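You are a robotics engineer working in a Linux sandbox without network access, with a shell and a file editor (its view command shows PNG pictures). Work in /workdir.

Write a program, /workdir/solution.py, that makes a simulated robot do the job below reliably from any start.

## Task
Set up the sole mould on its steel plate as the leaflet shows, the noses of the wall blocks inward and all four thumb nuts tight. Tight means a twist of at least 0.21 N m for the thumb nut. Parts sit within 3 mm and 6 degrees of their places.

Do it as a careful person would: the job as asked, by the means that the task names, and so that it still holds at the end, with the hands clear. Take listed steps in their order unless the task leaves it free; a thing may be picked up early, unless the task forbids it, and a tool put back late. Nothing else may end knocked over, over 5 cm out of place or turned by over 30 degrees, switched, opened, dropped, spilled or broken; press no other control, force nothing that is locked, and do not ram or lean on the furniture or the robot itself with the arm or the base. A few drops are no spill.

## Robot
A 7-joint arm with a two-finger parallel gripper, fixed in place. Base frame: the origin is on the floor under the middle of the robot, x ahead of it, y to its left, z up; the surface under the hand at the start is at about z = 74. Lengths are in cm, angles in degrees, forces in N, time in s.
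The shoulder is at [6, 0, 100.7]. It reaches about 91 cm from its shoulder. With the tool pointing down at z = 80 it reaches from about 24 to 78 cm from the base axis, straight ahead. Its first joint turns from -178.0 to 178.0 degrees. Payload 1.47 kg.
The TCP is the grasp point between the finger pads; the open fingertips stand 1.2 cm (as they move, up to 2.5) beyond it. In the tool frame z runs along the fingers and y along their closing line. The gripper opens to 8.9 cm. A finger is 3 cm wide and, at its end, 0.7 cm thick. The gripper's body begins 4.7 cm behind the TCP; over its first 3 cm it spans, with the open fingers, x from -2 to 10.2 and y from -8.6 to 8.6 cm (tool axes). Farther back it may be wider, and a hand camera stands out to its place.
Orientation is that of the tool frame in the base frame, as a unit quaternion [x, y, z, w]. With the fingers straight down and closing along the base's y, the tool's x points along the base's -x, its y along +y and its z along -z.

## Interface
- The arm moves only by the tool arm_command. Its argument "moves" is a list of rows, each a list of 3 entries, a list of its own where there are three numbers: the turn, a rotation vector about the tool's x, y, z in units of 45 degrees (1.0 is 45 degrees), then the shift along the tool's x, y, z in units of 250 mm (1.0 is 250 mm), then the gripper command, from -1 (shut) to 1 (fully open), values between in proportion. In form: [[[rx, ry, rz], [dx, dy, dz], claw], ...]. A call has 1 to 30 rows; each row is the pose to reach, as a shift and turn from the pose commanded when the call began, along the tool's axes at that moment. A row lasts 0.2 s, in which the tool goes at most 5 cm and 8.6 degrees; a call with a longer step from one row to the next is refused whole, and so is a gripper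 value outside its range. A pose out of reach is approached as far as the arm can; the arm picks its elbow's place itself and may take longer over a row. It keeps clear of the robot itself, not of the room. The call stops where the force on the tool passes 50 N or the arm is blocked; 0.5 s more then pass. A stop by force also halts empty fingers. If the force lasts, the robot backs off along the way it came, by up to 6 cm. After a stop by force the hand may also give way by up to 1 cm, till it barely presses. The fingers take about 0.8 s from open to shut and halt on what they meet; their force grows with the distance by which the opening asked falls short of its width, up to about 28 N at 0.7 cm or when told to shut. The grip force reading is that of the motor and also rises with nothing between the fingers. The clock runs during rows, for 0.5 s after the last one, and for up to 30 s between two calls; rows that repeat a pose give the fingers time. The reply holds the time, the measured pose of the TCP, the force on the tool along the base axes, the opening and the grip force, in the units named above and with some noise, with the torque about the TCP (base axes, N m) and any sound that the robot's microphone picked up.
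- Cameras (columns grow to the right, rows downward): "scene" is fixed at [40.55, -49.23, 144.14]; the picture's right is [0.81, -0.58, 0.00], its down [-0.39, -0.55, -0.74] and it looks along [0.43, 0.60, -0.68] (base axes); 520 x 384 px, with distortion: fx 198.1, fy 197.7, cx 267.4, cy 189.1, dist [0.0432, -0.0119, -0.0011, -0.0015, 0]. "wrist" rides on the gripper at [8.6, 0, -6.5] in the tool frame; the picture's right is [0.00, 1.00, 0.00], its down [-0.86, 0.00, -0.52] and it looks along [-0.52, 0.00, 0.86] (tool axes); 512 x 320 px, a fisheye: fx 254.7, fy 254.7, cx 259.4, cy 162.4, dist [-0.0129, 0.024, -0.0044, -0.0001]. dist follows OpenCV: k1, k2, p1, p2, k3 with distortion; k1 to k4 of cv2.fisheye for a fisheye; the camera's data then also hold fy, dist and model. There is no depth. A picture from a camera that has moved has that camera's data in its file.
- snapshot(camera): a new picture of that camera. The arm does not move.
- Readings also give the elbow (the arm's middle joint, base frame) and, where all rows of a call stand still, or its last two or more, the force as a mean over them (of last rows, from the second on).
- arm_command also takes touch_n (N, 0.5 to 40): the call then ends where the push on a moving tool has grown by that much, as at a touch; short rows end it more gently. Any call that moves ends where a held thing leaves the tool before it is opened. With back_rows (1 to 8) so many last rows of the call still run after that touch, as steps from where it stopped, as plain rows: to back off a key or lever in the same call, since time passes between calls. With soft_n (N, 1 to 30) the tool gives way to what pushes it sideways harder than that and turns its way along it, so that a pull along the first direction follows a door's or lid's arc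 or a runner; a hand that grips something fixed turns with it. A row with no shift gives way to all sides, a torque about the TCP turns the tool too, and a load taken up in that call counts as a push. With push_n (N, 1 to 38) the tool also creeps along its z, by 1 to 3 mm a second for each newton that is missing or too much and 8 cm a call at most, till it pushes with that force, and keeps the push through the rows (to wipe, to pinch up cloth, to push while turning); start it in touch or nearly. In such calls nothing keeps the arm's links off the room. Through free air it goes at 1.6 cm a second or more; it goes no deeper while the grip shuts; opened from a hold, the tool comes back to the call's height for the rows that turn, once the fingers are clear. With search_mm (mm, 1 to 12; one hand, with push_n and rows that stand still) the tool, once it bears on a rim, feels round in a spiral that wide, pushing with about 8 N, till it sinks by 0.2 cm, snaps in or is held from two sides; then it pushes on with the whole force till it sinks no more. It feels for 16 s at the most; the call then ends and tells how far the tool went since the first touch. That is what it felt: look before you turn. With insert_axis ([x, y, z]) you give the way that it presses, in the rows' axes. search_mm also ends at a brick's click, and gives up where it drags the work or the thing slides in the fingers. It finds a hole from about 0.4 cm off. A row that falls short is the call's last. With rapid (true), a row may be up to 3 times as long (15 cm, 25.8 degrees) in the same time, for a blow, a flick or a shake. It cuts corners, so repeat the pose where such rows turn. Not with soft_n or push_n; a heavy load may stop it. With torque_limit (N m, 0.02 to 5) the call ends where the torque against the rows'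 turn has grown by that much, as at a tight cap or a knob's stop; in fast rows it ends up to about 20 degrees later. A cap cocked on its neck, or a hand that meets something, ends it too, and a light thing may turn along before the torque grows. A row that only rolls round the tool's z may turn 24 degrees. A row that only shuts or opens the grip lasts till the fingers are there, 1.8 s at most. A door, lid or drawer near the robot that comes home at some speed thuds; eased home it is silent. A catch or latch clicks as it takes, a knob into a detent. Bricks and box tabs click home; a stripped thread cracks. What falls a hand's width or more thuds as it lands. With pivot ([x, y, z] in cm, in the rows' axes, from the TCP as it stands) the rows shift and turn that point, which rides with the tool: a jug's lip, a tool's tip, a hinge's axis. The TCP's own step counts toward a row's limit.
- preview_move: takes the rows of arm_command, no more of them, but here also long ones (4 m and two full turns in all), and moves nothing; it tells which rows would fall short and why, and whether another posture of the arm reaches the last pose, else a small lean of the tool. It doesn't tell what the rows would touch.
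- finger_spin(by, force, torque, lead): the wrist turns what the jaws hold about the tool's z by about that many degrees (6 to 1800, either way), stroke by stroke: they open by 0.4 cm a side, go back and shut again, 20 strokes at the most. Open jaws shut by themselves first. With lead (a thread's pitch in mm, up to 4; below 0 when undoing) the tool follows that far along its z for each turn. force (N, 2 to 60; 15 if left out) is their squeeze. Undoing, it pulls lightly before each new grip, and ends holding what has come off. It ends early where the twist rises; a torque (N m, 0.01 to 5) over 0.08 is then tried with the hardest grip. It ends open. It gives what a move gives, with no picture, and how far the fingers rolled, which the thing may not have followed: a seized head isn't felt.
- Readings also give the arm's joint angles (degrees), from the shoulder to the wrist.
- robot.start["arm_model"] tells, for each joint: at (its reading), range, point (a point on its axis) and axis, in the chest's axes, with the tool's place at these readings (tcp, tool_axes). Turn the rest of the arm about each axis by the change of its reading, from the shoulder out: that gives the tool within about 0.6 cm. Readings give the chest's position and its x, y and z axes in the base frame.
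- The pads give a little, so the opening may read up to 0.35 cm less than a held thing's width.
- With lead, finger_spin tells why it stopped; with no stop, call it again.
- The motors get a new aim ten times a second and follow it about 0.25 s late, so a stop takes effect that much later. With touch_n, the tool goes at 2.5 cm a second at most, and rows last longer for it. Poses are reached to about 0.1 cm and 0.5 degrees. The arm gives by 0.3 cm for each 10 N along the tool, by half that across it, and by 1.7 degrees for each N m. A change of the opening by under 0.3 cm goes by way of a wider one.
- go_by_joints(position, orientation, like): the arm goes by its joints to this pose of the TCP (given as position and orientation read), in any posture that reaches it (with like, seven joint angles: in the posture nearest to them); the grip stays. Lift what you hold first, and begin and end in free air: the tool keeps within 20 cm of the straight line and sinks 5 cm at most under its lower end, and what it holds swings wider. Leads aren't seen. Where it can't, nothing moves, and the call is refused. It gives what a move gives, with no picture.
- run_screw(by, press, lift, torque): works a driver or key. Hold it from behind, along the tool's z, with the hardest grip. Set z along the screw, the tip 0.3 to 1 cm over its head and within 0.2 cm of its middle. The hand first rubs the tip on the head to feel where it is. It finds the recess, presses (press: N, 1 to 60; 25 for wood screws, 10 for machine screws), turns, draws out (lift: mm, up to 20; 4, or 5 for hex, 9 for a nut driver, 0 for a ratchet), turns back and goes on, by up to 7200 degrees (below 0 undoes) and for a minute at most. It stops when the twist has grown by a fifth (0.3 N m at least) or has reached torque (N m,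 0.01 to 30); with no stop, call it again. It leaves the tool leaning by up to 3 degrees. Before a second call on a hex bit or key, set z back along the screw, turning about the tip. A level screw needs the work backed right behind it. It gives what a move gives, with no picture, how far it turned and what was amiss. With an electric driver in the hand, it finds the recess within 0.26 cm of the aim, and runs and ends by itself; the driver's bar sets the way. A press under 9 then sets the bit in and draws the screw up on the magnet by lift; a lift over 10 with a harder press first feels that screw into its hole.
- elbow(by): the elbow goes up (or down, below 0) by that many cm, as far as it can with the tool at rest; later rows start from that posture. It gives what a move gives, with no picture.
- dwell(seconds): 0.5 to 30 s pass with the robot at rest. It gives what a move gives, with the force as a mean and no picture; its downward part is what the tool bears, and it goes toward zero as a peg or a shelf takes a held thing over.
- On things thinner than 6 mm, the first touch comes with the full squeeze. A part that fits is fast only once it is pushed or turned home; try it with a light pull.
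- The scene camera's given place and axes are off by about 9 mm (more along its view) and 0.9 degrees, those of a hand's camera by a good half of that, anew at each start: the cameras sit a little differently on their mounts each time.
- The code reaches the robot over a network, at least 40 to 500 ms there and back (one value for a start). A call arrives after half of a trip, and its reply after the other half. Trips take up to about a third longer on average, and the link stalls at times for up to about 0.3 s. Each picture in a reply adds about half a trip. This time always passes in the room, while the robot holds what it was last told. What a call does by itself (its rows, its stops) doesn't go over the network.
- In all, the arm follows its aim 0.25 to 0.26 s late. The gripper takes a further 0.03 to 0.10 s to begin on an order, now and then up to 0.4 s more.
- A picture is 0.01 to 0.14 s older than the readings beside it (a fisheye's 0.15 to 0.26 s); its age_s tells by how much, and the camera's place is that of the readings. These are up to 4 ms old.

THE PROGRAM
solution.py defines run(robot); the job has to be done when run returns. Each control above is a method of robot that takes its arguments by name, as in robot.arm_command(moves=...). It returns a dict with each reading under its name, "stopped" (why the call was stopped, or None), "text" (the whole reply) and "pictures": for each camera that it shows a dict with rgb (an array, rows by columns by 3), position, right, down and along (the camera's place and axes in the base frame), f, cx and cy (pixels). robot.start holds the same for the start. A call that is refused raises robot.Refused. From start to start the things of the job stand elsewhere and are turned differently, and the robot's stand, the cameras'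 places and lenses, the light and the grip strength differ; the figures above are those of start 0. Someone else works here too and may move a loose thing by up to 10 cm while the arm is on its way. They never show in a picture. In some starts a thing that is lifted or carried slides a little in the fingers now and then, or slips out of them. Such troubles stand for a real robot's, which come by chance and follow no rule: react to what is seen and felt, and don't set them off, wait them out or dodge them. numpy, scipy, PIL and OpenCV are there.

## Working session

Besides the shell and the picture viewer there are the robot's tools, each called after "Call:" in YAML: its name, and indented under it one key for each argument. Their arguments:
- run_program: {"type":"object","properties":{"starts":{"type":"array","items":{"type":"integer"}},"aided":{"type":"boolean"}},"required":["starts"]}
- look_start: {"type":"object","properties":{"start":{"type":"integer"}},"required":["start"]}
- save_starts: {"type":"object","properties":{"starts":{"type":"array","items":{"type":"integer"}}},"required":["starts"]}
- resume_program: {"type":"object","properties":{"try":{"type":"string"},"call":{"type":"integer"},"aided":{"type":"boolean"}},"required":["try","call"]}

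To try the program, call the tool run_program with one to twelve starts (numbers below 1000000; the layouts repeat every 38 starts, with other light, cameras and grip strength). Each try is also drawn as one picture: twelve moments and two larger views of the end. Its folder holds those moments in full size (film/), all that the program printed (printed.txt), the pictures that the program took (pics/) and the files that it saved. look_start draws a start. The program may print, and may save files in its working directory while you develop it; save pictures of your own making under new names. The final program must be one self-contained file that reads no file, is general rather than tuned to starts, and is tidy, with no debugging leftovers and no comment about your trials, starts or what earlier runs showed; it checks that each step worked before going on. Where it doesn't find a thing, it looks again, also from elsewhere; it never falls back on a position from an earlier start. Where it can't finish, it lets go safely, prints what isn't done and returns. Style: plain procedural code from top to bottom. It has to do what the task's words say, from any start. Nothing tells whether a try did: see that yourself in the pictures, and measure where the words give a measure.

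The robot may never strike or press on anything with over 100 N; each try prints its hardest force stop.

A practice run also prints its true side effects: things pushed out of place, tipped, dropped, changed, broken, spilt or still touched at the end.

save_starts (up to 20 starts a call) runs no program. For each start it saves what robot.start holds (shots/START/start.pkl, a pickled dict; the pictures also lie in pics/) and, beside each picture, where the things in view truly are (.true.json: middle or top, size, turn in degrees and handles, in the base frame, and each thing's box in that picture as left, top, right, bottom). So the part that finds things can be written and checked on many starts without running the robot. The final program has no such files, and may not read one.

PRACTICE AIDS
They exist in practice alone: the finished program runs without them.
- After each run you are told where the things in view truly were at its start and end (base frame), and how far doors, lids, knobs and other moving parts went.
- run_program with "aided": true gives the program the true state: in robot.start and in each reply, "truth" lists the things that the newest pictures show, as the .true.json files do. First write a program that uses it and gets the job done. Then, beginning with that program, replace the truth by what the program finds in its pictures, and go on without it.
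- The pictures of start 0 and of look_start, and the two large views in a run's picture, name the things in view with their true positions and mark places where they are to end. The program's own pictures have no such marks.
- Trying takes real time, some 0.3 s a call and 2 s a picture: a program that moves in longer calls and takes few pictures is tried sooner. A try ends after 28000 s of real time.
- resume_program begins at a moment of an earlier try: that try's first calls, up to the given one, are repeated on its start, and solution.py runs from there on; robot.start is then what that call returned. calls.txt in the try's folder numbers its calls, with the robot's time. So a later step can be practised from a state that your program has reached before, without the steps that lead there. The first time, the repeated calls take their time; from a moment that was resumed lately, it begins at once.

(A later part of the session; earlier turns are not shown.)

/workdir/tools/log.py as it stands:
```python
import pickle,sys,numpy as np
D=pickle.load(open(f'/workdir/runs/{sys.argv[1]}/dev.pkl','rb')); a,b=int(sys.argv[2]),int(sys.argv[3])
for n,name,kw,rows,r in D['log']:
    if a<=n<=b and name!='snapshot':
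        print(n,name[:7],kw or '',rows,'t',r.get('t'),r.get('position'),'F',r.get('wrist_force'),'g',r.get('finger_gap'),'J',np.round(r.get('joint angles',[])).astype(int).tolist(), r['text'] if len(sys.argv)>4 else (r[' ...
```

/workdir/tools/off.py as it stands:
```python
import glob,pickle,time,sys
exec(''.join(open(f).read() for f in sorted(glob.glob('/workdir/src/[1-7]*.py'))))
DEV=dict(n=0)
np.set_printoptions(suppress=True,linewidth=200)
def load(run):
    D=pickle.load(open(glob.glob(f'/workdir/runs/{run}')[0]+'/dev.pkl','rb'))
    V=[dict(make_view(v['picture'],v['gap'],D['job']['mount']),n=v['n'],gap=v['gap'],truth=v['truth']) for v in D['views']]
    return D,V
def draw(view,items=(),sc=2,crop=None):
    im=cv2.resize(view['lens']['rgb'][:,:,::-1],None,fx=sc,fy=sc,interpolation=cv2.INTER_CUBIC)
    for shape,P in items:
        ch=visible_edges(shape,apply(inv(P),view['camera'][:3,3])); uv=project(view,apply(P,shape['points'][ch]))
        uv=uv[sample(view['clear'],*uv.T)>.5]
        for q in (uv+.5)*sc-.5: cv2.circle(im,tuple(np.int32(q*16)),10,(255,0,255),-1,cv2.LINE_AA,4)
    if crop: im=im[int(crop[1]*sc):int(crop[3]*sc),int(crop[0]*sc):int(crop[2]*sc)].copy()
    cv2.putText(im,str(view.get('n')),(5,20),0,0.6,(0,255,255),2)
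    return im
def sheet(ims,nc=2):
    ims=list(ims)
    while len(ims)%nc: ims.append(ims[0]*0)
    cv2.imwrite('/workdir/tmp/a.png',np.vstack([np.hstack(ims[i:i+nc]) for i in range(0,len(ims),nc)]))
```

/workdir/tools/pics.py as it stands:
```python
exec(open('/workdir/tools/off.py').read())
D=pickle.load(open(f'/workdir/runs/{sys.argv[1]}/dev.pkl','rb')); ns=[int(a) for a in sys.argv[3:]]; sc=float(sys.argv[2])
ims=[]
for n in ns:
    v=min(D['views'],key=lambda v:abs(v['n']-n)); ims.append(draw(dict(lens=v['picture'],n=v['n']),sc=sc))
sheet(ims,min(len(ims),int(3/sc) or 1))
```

```bash
cd /workdir; grep -vE "FIND|LOOSE|PLATE|untwine" runs/027_start157/log.txt | cut -c1-170 | head -75
```

```text
slotted cover [32.6 59.7 75. ] r 65.3 tilt 0 ((0, 0, 0), 180, 0, 0, 0) -5.3 direct 42
   measure [-0.04  0.05 -0.29] [0.88] 45 TRUE [-0.  0.  0.] yaw 0 tilt 0
   measure [-0.06 -0.04 -0.12] [0.8] 47 TRUE [0.1 0.  0. ] yaw 0 tilt 0
   at grasp [ 0.01 -0.03 -0.04  0.19 -0.17  0.15] None
   held [ 0.    0.05  0.06 -0.04  0.11  0.06] 0.78 50 3.24 3.16 TRUE [ 0.  -0.1 -0. ] yaw 0 tilt 0
  #52 STOP arm_command stopped in row 11: the held thing left the tool; the commanded pose is now the measured one
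   SLIPPED [ 5.6 -4.3  6.3] 52 stopped in row 11: the held thing left the tool; the commanded pose is now the measured one
   ANYHOW slotted cover [ 51.9  52.8  76.2 110.7 140.    3.6] tilt 3 0.67 0.88 13
   ANYHOW slotted cover [ 51.9  52.8  75.4   0.1  -0.4 103.3] tilt 0 0.7 0.86 7
   FOUND slotted cover [51.9 52.8 75.8] tilt 0 0.86 68 TRUE [ 0.1  0.1 -0. ] yaw -0 tilt 0
slotted cover [51.9 52.8 75.4] r 69.9 tilt 0 ((0, 0, 0), 180, 12, 0, 0) 15.6 direct 68
   measure [-0.05  0.06 -0.22] [0.82] 73 TRUE [ 0.1  0.  -0. ] yaw -0 tilt 0
   measure [ 0.01 -0.09  0.05] [0.83] 75 TRUE [ 0.1  0.1 -0. ] yaw -0 tilt 0
   at grasp [ 0.34  0.14 -1.68 -0.48  0.44 -0.26] stopped in row 3: the force on the tool changed by as much as was asked; the commanded pose now lies on the row's line, 
   NO GRIP False 4.97 3.16
   ANYHOW slotted cover [ 51.9  52.7  75.4  -0.4  -1.4 103.2] tilt 1 0.68 0.87 0
   ANYHOW slotted cover [ 51.9  52.8  75.4   0.2  -0.  103.3] tilt 0 0.7 0.89 9
   FOUND slotted cover [51.9 52.8 75.8] tilt 0 0.89 95 TRUE [0.1 0.1 0. ] yaw -0 tilt 0
slotted cover [51.9 52.8 75.4] r 69.9 tilt 0 ((0, 0, 0), 0, -12, 0, 0) 23.8 direct 95
   measure [-0.05  0.04 -0.05] [0.92] 98 TRUE [0.1 0.1 0. ] yaw -0 tilt 0
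   measure [-0.31  0.01 -0.06] [0.87] 100 TRUE [0.4 0.  0. ] yaw -0 tilt 0
   at grasp [-0.03 -0.07 -0.16  0.18  0.26 -0.1 ] None
   NO GRIP True 0.0 3.16
   ANYHOW slotted cover [ 51.9  53.   75.3  -2.2  -3.6 114. ] tilt 4 0.69 0.84 0
   ANYHOW slotted cover [ 51.9  53.   75.3  -0.4   0.4 -65.9] tilt 1 0.71 0.9 3
   FOUND slotted cover [51.9 53.  75.7] tilt 1 0.9 124 TRUE [-0.  -0.1  0.1] yaw -0 tilt 0
slotted cover [51.9 53.  75.3] r 70.1 tilt 1 ((4, 0, 0), 0, 24, 0, 18) 31.4 fetch 124
   measure [ 0.01 -0.03  0.02] [0.82] 129 TRUE [-0.  -0.   0.1] yaw -0 tilt 0
   measure [ 0.02  0.04 -0.03] [0.83] 131 TRUE [-0.  -0.1  0.1] yaw -0 tilt 0
   at grasp [-0.01 -0.01  0.17  0.27  0.2  -0.14] None
  #134 STOP arm_command stopped in row 2: the held thing left the tool; the commanded pose is now the measured one
   NO GRIP True 0.0 3.16
   ANYHOW slotted cover [ 51.8  53.1  75.4  -2.   -3.5 120.2] tilt 3 0.67 0.86 2
   ANYHOW slotted cover [ 51.8  53.1  75.4  -0.5  -1.3 120.1] tilt 1 0.7 0.89 8
   FOUND slotted cover [51.8 53.1 75.8] tilt 1 0.89 152 TRUE [0.1 0.  0. ] yaw -0 tilt 0
slotted cover [51.8 53.1 75.4] r 70.1 tilt 1 ((-4, 0, 0), 180, 24, 0, 18) 39.1 fetch 152
   measure [-0.03  0.    0.  ] [0.85] 157 TRUE [0.1 0.  0. ] yaw -0 tilt 0
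   measure [-0.11 -0.11 -0.  ] [0.92] 159 TRUE [0.2 0.2 0. ] yaw -0 tilt 0
   at grasp [ 0.02  0.09  0.02  0.01  0.09 -0.06] None
   held [-0.04 -0.05  0.12  0.03 -0.11 -0.23] 0.13 163 3.53 3.16 TRUE [-0.   1.4 -0. ] yaw -17 tilt 1
  #164 STOP arm_command stopped in row 3: the held thing left the tool; the commanded pose is now the measured one
   SLIPPED [ 7.6 -2.7  3. ] 164 stopped in row 3: the held thing left the tool; the commanded pose is now the measured one
   ANYHOW slotted cover [ 51.9  53.1  75.4  -2.7  -5.3 120.1] tilt 5 0.66 0.8 8
   ANYHOW slotted cover [ 51.8  53.1  75.4   0.3   0.1 120.3] tilt 0 0.71 0.9 9
   FOUND slotted cover [51.8 53.1 75.8] tilt 0 0.9 182 TRUE [0.1 0.  0. ] yaw -0 tilt 0
slotted cover [51.8 53.1 75.4] r 70.1 tilt 0 ((-4, 0, 0), 180, 24, 0, 18) 38.1 fetch 182
   measure [ 0.03 -0.   -0.1 ] [0.87] 187 TRUE [0.  0.1 0. ] yaw -0 tilt 0
   measure [-0.04  0.03  0.06] [0.8] 189 TRUE [0.1 0.  0. ] yaw -0 tilt 0
   at grasp [-0.03 -0.02 -0.05  0.17 -0.11  0.05] None
   held [-0.1  -0.03  0.34 -0.09  0.06 -0.23] 0.13 193 3.35 3.16 TRUE [-0.1  1.5 -0.1] yaw -18 tilt 2
  #194 STOP arm_command stopped in row 3: the held thing left the tool; the commanded pose is now the measured one
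   SLIPPED [ 7.7 -2.1  2.2] 194 stopped in row 3: the held thing left the tool; the commanded pose is now the measured one
   ANYHOW slotted cover [ 51.8  53.1  75.3  -1.4  -3.9 119.9] tilt 3 0.67 0.86 0
   ANYHOW slotted cover [ 51.7  53.1  75.4  -0.2  -1.1 120. ] tilt 1 0.71 0.92 7
   FOUND slotted cover [51.7 53.1 75.8] tilt 1 0.92 214 TRUE [0. 0. 0.] yaw -0 tilt 0
slotted cover [51.7 53.1 75.4] r 70.1 tilt 1 ((-4, 0, 0), 180, 24, 0, 18) 38.9 fetch 214
   measure [-0.01 -0.08 -0.08] [0.87] 219 TRUE [0.  0.1 0. ] yaw 0 tilt 0
   measure [-0.02  0.02  0.06] [0.78] 221 TRUE [0.1 0.1 0. ] yaw 0 tilt 0
   at grasp [ 0.05 -0.05  0.05 -0.18 -0.25  0.19] None
   held [-0.11  0.05  0.31  0.18 -0.08  0.24] 0.13 224 3.35 3.16 TRUE [-0.   1.4 -0.2] yaw -17 tilt 2
  #225 STOP arm_command stopped in row 3: the held thing left the tool; the commanded pose is now the measured one
   SLIPPED [ 7.7 -2.6  2.8] 225 stopped in row 3: the held thing left the tool; the commanded pose is now the measured one
   ANYHOW slotted cover [ 51.8  53.2  75.4  -3.1  -4.8 120. ] tilt 5 0.67 0.86 2
   ANYHOW slotted cover [ 51.7  53.1  75.4  -1.1  -2.8 120.1] tilt 2 0.71 0.91 2
   FOUND slotted cover [51.7 53.1 75.8] tilt 2 0.91 243 TRUE [ 0.1 -0.   0. ] yaw -0 tilt 0
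slotted cover [51.7 53.1 75.4] r 70.1 tilt 2 ((-4, 0, 0), 180, 24, 0, 18) 42.0 fetch 243
   measure [-0.01  0.    0.05] [0.9] 248 TRUE [ 0.1 -0.   0. ] yaw -0 tilt 0
   measure [ 0.06 -0.07  0.05] [0.7] 250 TRUE [0. 0. 0.] yaw -0 tilt 0
   at grasp [ 0.07 -0.08 -0.06 -0.39  0.19 -0.03] None
   held [-0.13 -0.    0.32  0.31  0.22 -0.12] 0.11 255 3.34 3.16 TRUE [-0.1  1.5 -0.2] yaw -18 tilt 2
  #256 STOP arm_command stopped in row 3: the held thing left the tool; the commanded pose is now the measured one
   SLIPPED [ 7.8 -2.6  2.8] 256 stopped in row 3: the held thing left the tool; the commanded pose is now the measured one
   ANYHOW slotted cover [ 51.8  53.1  75.   -1.8  -4.9 119.8] tilt 4 0.67 0.86 9
   ANYHOW slotted cover [ 51.7  53.1  75.3   1.4  -0.5 -60.1] tilt 1 0.7 0.89 3
   FOUND slotted cover [51.7 53.1 75.7] tilt 1 0.89 276 TRUE [-0.1  0.1  0.1] yaw 0 tilt 0
```

```bash
cd /workdir && python3 tools/pics.py 027_start157 1 68 75 100 131 163 182 && python3 tools/log.py 027_start157 74 78 | cut -c1-150;  python3 tools/log.py 027_start157 100 105 | cut -c1-150
```

```text
74 arm_com  5 t 204.2 [51.83, 52.52, 80.2] F [0.0, -0.5, 0.2] g 4.97 J [41, 51, 7, 72, 6, 51, -61] 
76 arm_com  2 t 205.5 [52.02, 52.51, 80.29] F [-0.2, -0.2, 0.4] g 4.97 J [41, 51, 7, 71, 6, 51, -62] 
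77 arm_com {'touch_n': 5} 5 t 206.7 [52.12, 52.51, 80.08] F [-1.1, -0.7, 1.4] g 4.97 J [41, 51, 7, 72, 6, 50, -62] stopped in row 3: the force on the 
78 arm_com  2 t 207.8 [52.02, 52.53, 80.12] F [0.1, -0.6, 0.6] g 4.97 J [42, 51, 7, 71, 6, 51, -61] 
101 arm_com  2 t 303.9 [51.94, 52.2, 80.31] F [0.0, 0.1, 0.1] g 4.97 J [45, 51, 2, 71, 12, 52, 116] 
102 arm_com  2 t 304.9 [52.01, 52.15, 80.14] F [-0.8, 0.1, -0.3] g 4.97 J [45, 51, 1, 72, 12, 52, 116] 
103 arm_com {'touch_n': 5} 5 t 306.7 [52.06, 52.18, 78.48] F [-0.7, -0.6, 1.7] g 4.97 J [45, 52, 1, 71, 12, 50, 116] 
104 arm_com  2 t 307.7 [52.07, 52.17, 78.46] F [0.7, 0.2, 3.8] g 4.97 J [45, 52, 2, 71, 12, 50, 115] 
105 arm_com  2 t 308.7 [52.09, 52.18, 78.44] F [0.4, -0.1, 5.1] g 4.97 J [45, 52, 2, 72, 12, 50, 115] 
```

View /workdir/tmp/a.png

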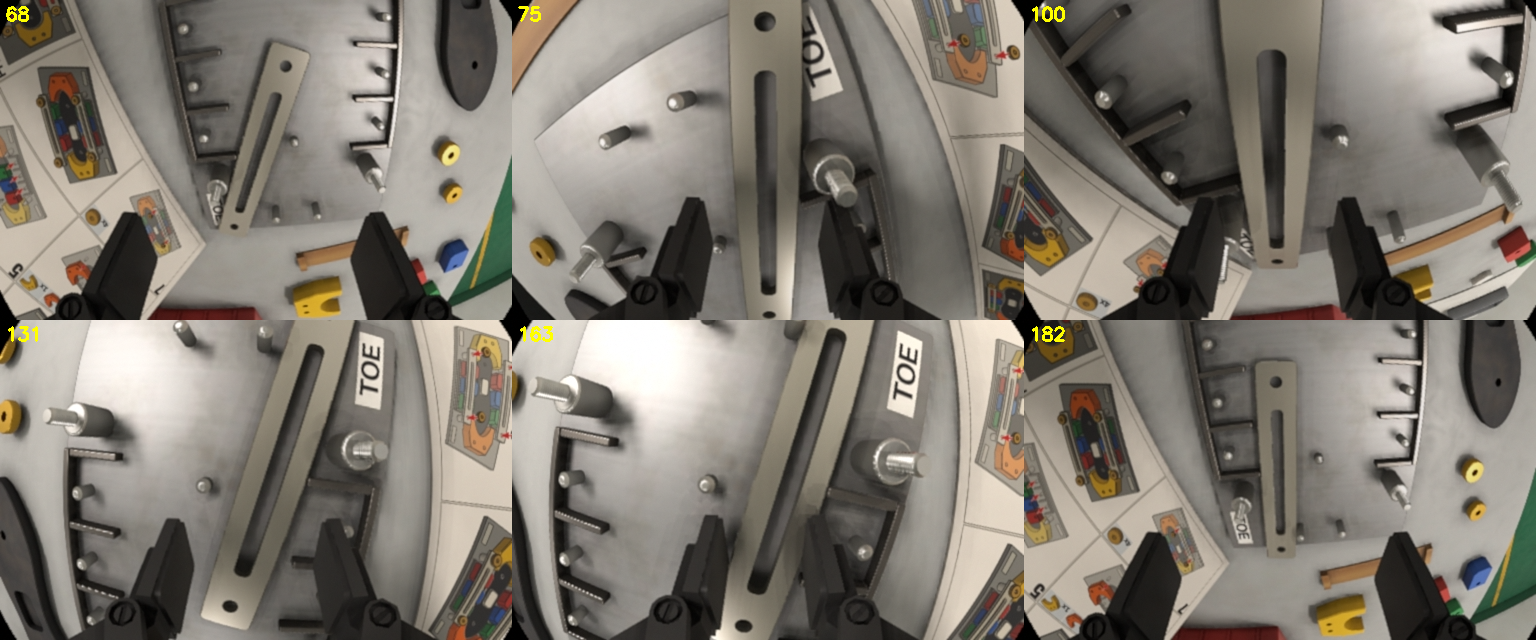

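```bash
cd /workdir && ls && cat build.sh && wc -l src/*.py && cat src/1_*.py src/2_*.py
```

```text
build.sh
pics
runs
shots
solution.py
src
src_015
src_017
src_022
start0
tmp
tools
#!/bin/bash
# build.sh [final]
cd /workdir
if [ "$1" = final ]; then cat src/[1-8]*.py | grep -v '#D$' > solution.py; else cat src/[1-8]*.py tools/dev_tail.py > solution.py; fi
python3 -c "import ast;ast.parse(open('solution.py').read())" && wc -l solution.py
  135 src/1_geometry.py
   87 src/2_things.py
  449 src/3_vision.py
  196 src/4_motion.py
  154 src/5_survey.py
  290 src/6_handling.py
  139 src/7_steps.py
 1450 total
"""Set up the sole mould: sole bed, arch pad, heel and toe pads, wall blocks, covers, thumb nuts.

Lengths are in cm and angles in degrees. A pose is a 4 x 4 matrix. The frame of a part
has its origin under the part's middle; that of the plate lies on the plate's top, with
x toward the toe. The dict called job carries the robot and all that is known so far.
"""
from functools import cache
from itertools import product

import cv2
import numpy as np
from numpy.linalg import inv, norm
from scipy.optimize import least_squares
from scipy.spatial import KDTree
from scipy.spatial.transform import Rotation


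class GiveUp(Exception):
    """A step cannot be finished."""


class Slipped(Exception):
    """The held part has left the fingers."""


# ---------------------------------------------------------------- poses and outlines

def wrap(angle):
    return (angle + 180) % 360 - 180


def twist(six):
    """The pose with this shift and this rotation vector."""
    matrix = np.eye(4)
    matrix[:3, :3] = Rotation.from_rotvec(six[3:], degrees=True).as_matrix()
    matrix[:3, 3] = six[:3]
    return matrix


def untwist(matrix):
    return np.r_[matrix[:3, 3], Rotation.from_matrix(matrix[:3, :3]).as_rotvec(degrees=True)]


def pose(x=0, y=0, z=0, yaw=0):
    cos, sin = np.cos(np.radians(yaw)), np.sin(np.radians(yaw))
    return np.array([[cos, -sin, 0, x], [sin, cos, 0, y], [0, 0, 1, z], [0, 0, 0, 1]], float)


def apply(matrix, points):
    return np.asarray(points, float) @ matrix[:3, :3].T + matrix[:3, 3]


def turned_about(point, rotation):
    return pose(*point) @ twist([0, 0, 0, *rotation]) @ inv(pose(*point))


def yaw_of(matrix):
    return np.degrees(np.arctan2(matrix[1, 0], matrix[0, 0]))


def tilt_of(matrix):
    return np.degrees(np.arccos(min(1, abs(matrix[2, 2]))))


def ring(x, y, radius, count=20):
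    angle = np.arange(count) * 2 * np.pi / count
    return np.c_[x + radius * np.cos(angle), y + radius * np.sin(angle)]


def box(x0, x1, y0, y1):
    (x0, x1), (y0, y1) = sorted((x0, x1)), sorted((y0, y1))
    return np.array([(x0, y0), (x1, y0), (x1, y1), (x0, y1)], float)


def rounded(x, half_x, half_y, radius):
    corners = []
    for quarter, (side_x, side_y) in enumerate([(1, 1), (-1, 1), (-1, -1), (1, -1)]):
        angle = np.radians(90 * quarter + np.linspace(2, 88, 5))
        corners.append(np.c_[x + side_x * (half_x - radius) + radius * np.cos(angle),
                             side_y * (half_y - radius) + radius * np.sin(angle)])
    return np.vstack(corners)


def mirrored(half):
    """The counter-clockwise outline made of this half and its mirror image in the x axis."""
    half = np.array(half, float)
    whole = np.vstack([half, half[half[:, 1] != 0][::-1] * [1, -1]])
    return whole if cv2.contourArea(whole.astype(np.float32), True) > 0 else whole[::-1]


def corners_of(low, high):
    return np.array([(x, y, z) for x in (low[0], high[0]) for y in (low[1], high[1]) for z in (low[2], high[2])])


TOP, FOOT, UPRIGHT, ON_TOP, UNDER = range(5)
RELIEF_CELL = 0.04


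def solid(prisms, holes=(), pockets=(), feet=(), bevel=0.0, step=0.2):
    """Points on the edges, and a height map, of upright prisms (outline, low, high) with holes, pockets and feet."""
    height = max(high for _, _, high in prisms)
    prisms = [(outline, low + bevel, high - 0.7 * bevel) for outline, low, high in prisms]
    loops = [(outline, low, high, [(TOP, high), (FOOT, low)] if high > low else [(ON_TOP, high)], 0.15 * bevel)
             for outline, low, high in prisms]
    loops += [(hole[::-1], 0, 0, [(ON_TOP, height), (UNDER, 0)], 0) for hole in holes]
    loops += [(pocket[::-1], 0, 0, [(ON_TOP, height)], 0) for pocket in pockets]
    loops += [(foot, 0, 0, [(UNDER, 0)], 0) for foot in feet]
    rows = []
    for outline, low, high, levels, inset in loops:
        sides = np.roll(outline, -1, 0) - outline
        along = sides / norm(sides, axis=1, keepdims=True)
        outward = along[:, ::-1] * [1, -1]
        for i, corner in enumerate(outline):
            count = max(1, round(norm(sides[i]) / step))
            for share in (np.arange(count) + 0.5) / count:
                point = corner + share * sides[i] - inset * outward[i]
                rows += [[*point, z, *along[i], 0, *outward[i], *outward[i], high - low, sort] for sort, z in levels]
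            for z in np.arange(low + step, high - step / 2, step):
                rows.append([*corner, z, 0, 0, 1, *outward[i], *outward[i - 1], high - low, UPRIGHT])
    rows = np.array(rows)
    extent = np.abs(rows[:, :2]).max(0) + 0.5
    relief = np.zeros((2 * extent[::-1] / RELIEF_CELL).astype(int), np.float32)
    for outline, _, high in sorted(prisms, key=lambda prism: prism[2]) + [(pocket, 0, 0) for pocket in pockets]:
        cv2.fillPoly(relief, [np.round((outline + extent) / RELIEF_CELL).astype(np.int32)], float(high))
    heights = relief.copy()
    for hole in holes:
        cv2.fillPoly(heights, [np.round((hole + extent) / RELIEF_CELL).astype(np.int32)], 0)
    heights = heights[::3, ::3]
    face = np.argwhere(heights > 0)[:, ::-1] * 3 * RELIEF_CELL - extent
    return dict(points=rows[:, :3], along=rows[:, 3:6], outward=rows[:, 6:8], outward_before=rows[:, 8:10],
                wall=rows[:, 10], sort=rows[:, 11], height=height, extent=extent, outline=prisms[0][0],
                radius=norm(rows[:, :2], axis=1).max(), relief=cv2.erode(relief, np.ones((5, 5))), face=face,
                body=np.vstack([rows[:, :3], np.c_[face, heights[heights > 0]][::11]]))


# ---------------------------------------------------------------- the things of the job

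BENCH_Z = 74.0
PLATE_THICKNESS = 1.4
PLATE_HALF = np.array([17.0, 10.0])
SURVEY_SPOTS = [(-44, -18), (-44, 12), (-24, 10), (-18, -18), (0, 12), (8, -18), (26, 12), (46, 10), (40, -18)]
POSTS = [(x, y) for y in (7.0, -7.0) for x in (-8.8, 8.8)]
LABELS = [box(-16.1, -11.5, -9.1, -7.5), box(11.5, 16.1, -9.1, -7.5)]
RIBS = [box(x - 0.22, x + 0.22, 5.24 * side, 9.1 * side) for x in (-6.9, -2.3, 2.3, 6.9) for side in (1, -1)]
RIBS += [box(-7.12, 7.12, 8.87 * side, 9.39 * side) for side in (1, -1)]
PINS = [(x, y * side, height) for side in (1, -1) for x, y, height in
        [(-13.9, 1.4, 2.0), (13.9, 2.1, 2.0), (-4.6, 7.6, 1.4), (0, 7.6, 1.4), (4.6, 7.6, 1.4)]]
PINS += [(-8, 0, 0.8), (6, 0, 0.8)]
PLATE = solid([(label, 0, 0) for label in LABELS] + [(rib, 0, 0.8) for rib in RIBS]
              + [(ring(x, y, 0.39, 12), 0, height) for x, y, height in PINS]
              + [(ring(x, y, 0.9), 0, 2.75) for x, y in POSTS]
              + [(ring(x, y, 0.37, 12), 2.75, 4.75) for x, y in POSTS], step=0.25)

SOLE = mirrored([(-11.05, 0), (-10.9, 0.85), (-10.5, 1.6), (-10, 2.15), (-9, 2.73), (-8, 2.9), (-7, 2.88),
                 (-6, 2.8), (-5, 2.68), (-4, 2.55), (-3, 2.48), (-2, 2.52), (-1, 2.65), (0, 2.83), (1, 3.05),
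                 (2, 3.27), (3, 3.5), (4, 3.7), (5, 3.73), (6, 3.6), (7, 3.38), (8, 3.03), (9, 2.55),
                 (10, 1.85), (10.6, 1.15), (10.95, 0.5), (11.05, 0)]) - [0.09, 0]
HEEL = mirrored([(-3.83, 3.13), (-0.05, 4.86), (3.8, 4.86), (3.8, 3.36), (2.9, 3.2), (2.0, 2.83), (1.25, 2.25),
                 (0.68, 1.5), (0.38, 0.75), (0.28, 0)])
TOE = mirrored([(3.83, 3.13), (0.05, 4.86), (-3.8, 4.86), (-3.8, 3.28), (-2.9, 3.0), (-2.0, 2.52), (-1.25, 1.9),
                (-0.68, 1.2), (-0.36, 0.55), (-0.26, 0)])


def wall_block(length, hue, x):
    """A wall block with its nose toward -x."""
    half = length / 2
    outline = mirrored([(half, 1.99), (0.6 - half, 1.99), (-half, 1.2)])
    return dict(shape=solid([(outline, 0, 2.8)], [ring(half - 1.15, 0, 0.46)], bevel=0.15), hue=hue, period=360,
                grips=[(0, 0, 90), (0.3, 0, 0)], tips=1.55, entry=1.75,
                places=[pose(x, side * (8.75 - half), 0, side * 90) for side in (1, -1)])


def pad(outline, hue, side, hole_y):
    """A pad that is hollow toward the middle of the plate; it can be gripped by its back, a horn or a shoulder."""
    grips = [(side * 1.5, 0, 90), (side * -3.4, 4, 0), (side * -3.4, -4, 0),
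             (side * -0.9, 3.8, side * -32), (side * -0.9, -3.8, side * 32)]
    holes = [ring(side * 2.1, y, 0.46) for y in (hole_y, -hole_y)]
    return dict(shape=solid([(outline, 0, 2.8)], holes, bevel=0.15), hue=hue, period=360,
                grips=grips, tips=1.55, entry=2.35, places=[pose(side * 11.8)])


# The kinds of part, in the order of the leaflet.
# period: the turn after which a part looks the same (0: round). lies_at: the heights over the bench at which it is sought.
# grips: (x, y, yaw), closing along their own y; the first one suits the plate. tips: fingertips over the part's foot.
# entry: the height over its place at which it meets pins or rims. rests_at: the height to which it then sinks.
KINDS = {
    'sole bed': dict(shape=solid([(SOLE, 0, 1.3)], [ring(-8, 0, 0.46), ring(6, 0, 0.46)],
                                 [rounded(-1.8, 2.27, 1.47, 0.8)], bevel=0.05),
                     shade='dark', period=360, grips=[(-2.7, 0, 0), (-8, 0, 0), (1, 0, 0)], tips=0.3, entry=1.15,
                     places=[pose()]),
    'arch pad': dict(shape=solid([(rounded(0, 2.2, 1.4, 0.7), 0, 1.4)], bevel=0.22), shade='white', period=180,
                     grips=[(0, 0, 0), (0, 0, 90)], tips=0.85, entry=0.8, places=[pose(-1.8, 0, 0.5)]),
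    'heel pad': pad(HEEL, 46, -1, 1.4),
    'toe pad': pad(TOE, 22, 1, 2.1),
    'red wall block': wall_block(5.3, 1, -4.6),
    'blue wall block': wall_block(5.4, 222, 0),
    'green wall block': wall_block(4.6, 132, 4.6),
    'slotted cover': dict(shape=solid([(rounded(0, 10.39, 1.59, 0.4), 0, 0.8)],
                                      [ring(-8.8, 0, 0.46), ring(8.8, 0, 0.46), rounded(0, 6.6, 0.49, 0.47)], bevel=0.08),
                          shade='steel', period=180, lies_at=[1.0, 0], grips=[(0, 0, 0), (4, 0, 0), (-4, 0, 0)], tips=0.2,
                          entry=2.0, places=[pose(0, y, 2.8) for y in (7, -7)]),
    'thumb nut': dict(shape=solid([(ring(0, 0, 1.35, 36), 0.45, 1.5)], [ring(0, 0, 0.42)], feet=[ring(0, 0, 0.8)], bevel=0.06),
                      hue=42, period=0, grips=[(0, 0, yaw) for yaw in range(0, 180, 15)], tips=0.42, entry=1.2, rests_at=0.7,
                      places=[pose(x, y, 3.6) for x, y in POSTS]),
}
ONE_SIDED = ('sole bed', 'thumb nut')
SHAPES = {name: kind['shape'] for name, kind in KINDS.items()}
SHAPES['cover rest'] = solid([(box(-8, 8, -1.8, 1.8), 0, 0.2)] + [(box(x, x + 1, -1.8, 1.8), 0.2, 1) for x in (-8, 7)])


def middle_of(part):
    return apply(part['pose'], [0, 0, SHAPES[part['name']]['height'] / 2])


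def turned_over(part):
    return dict(part, pose=turned_about(middle_of(part), 180 * part['pose'][:3, 0]) @ part['pose'])


def body_points(part):
    return apply(part['pose'], SHAPES[part['name']]['body'])
```

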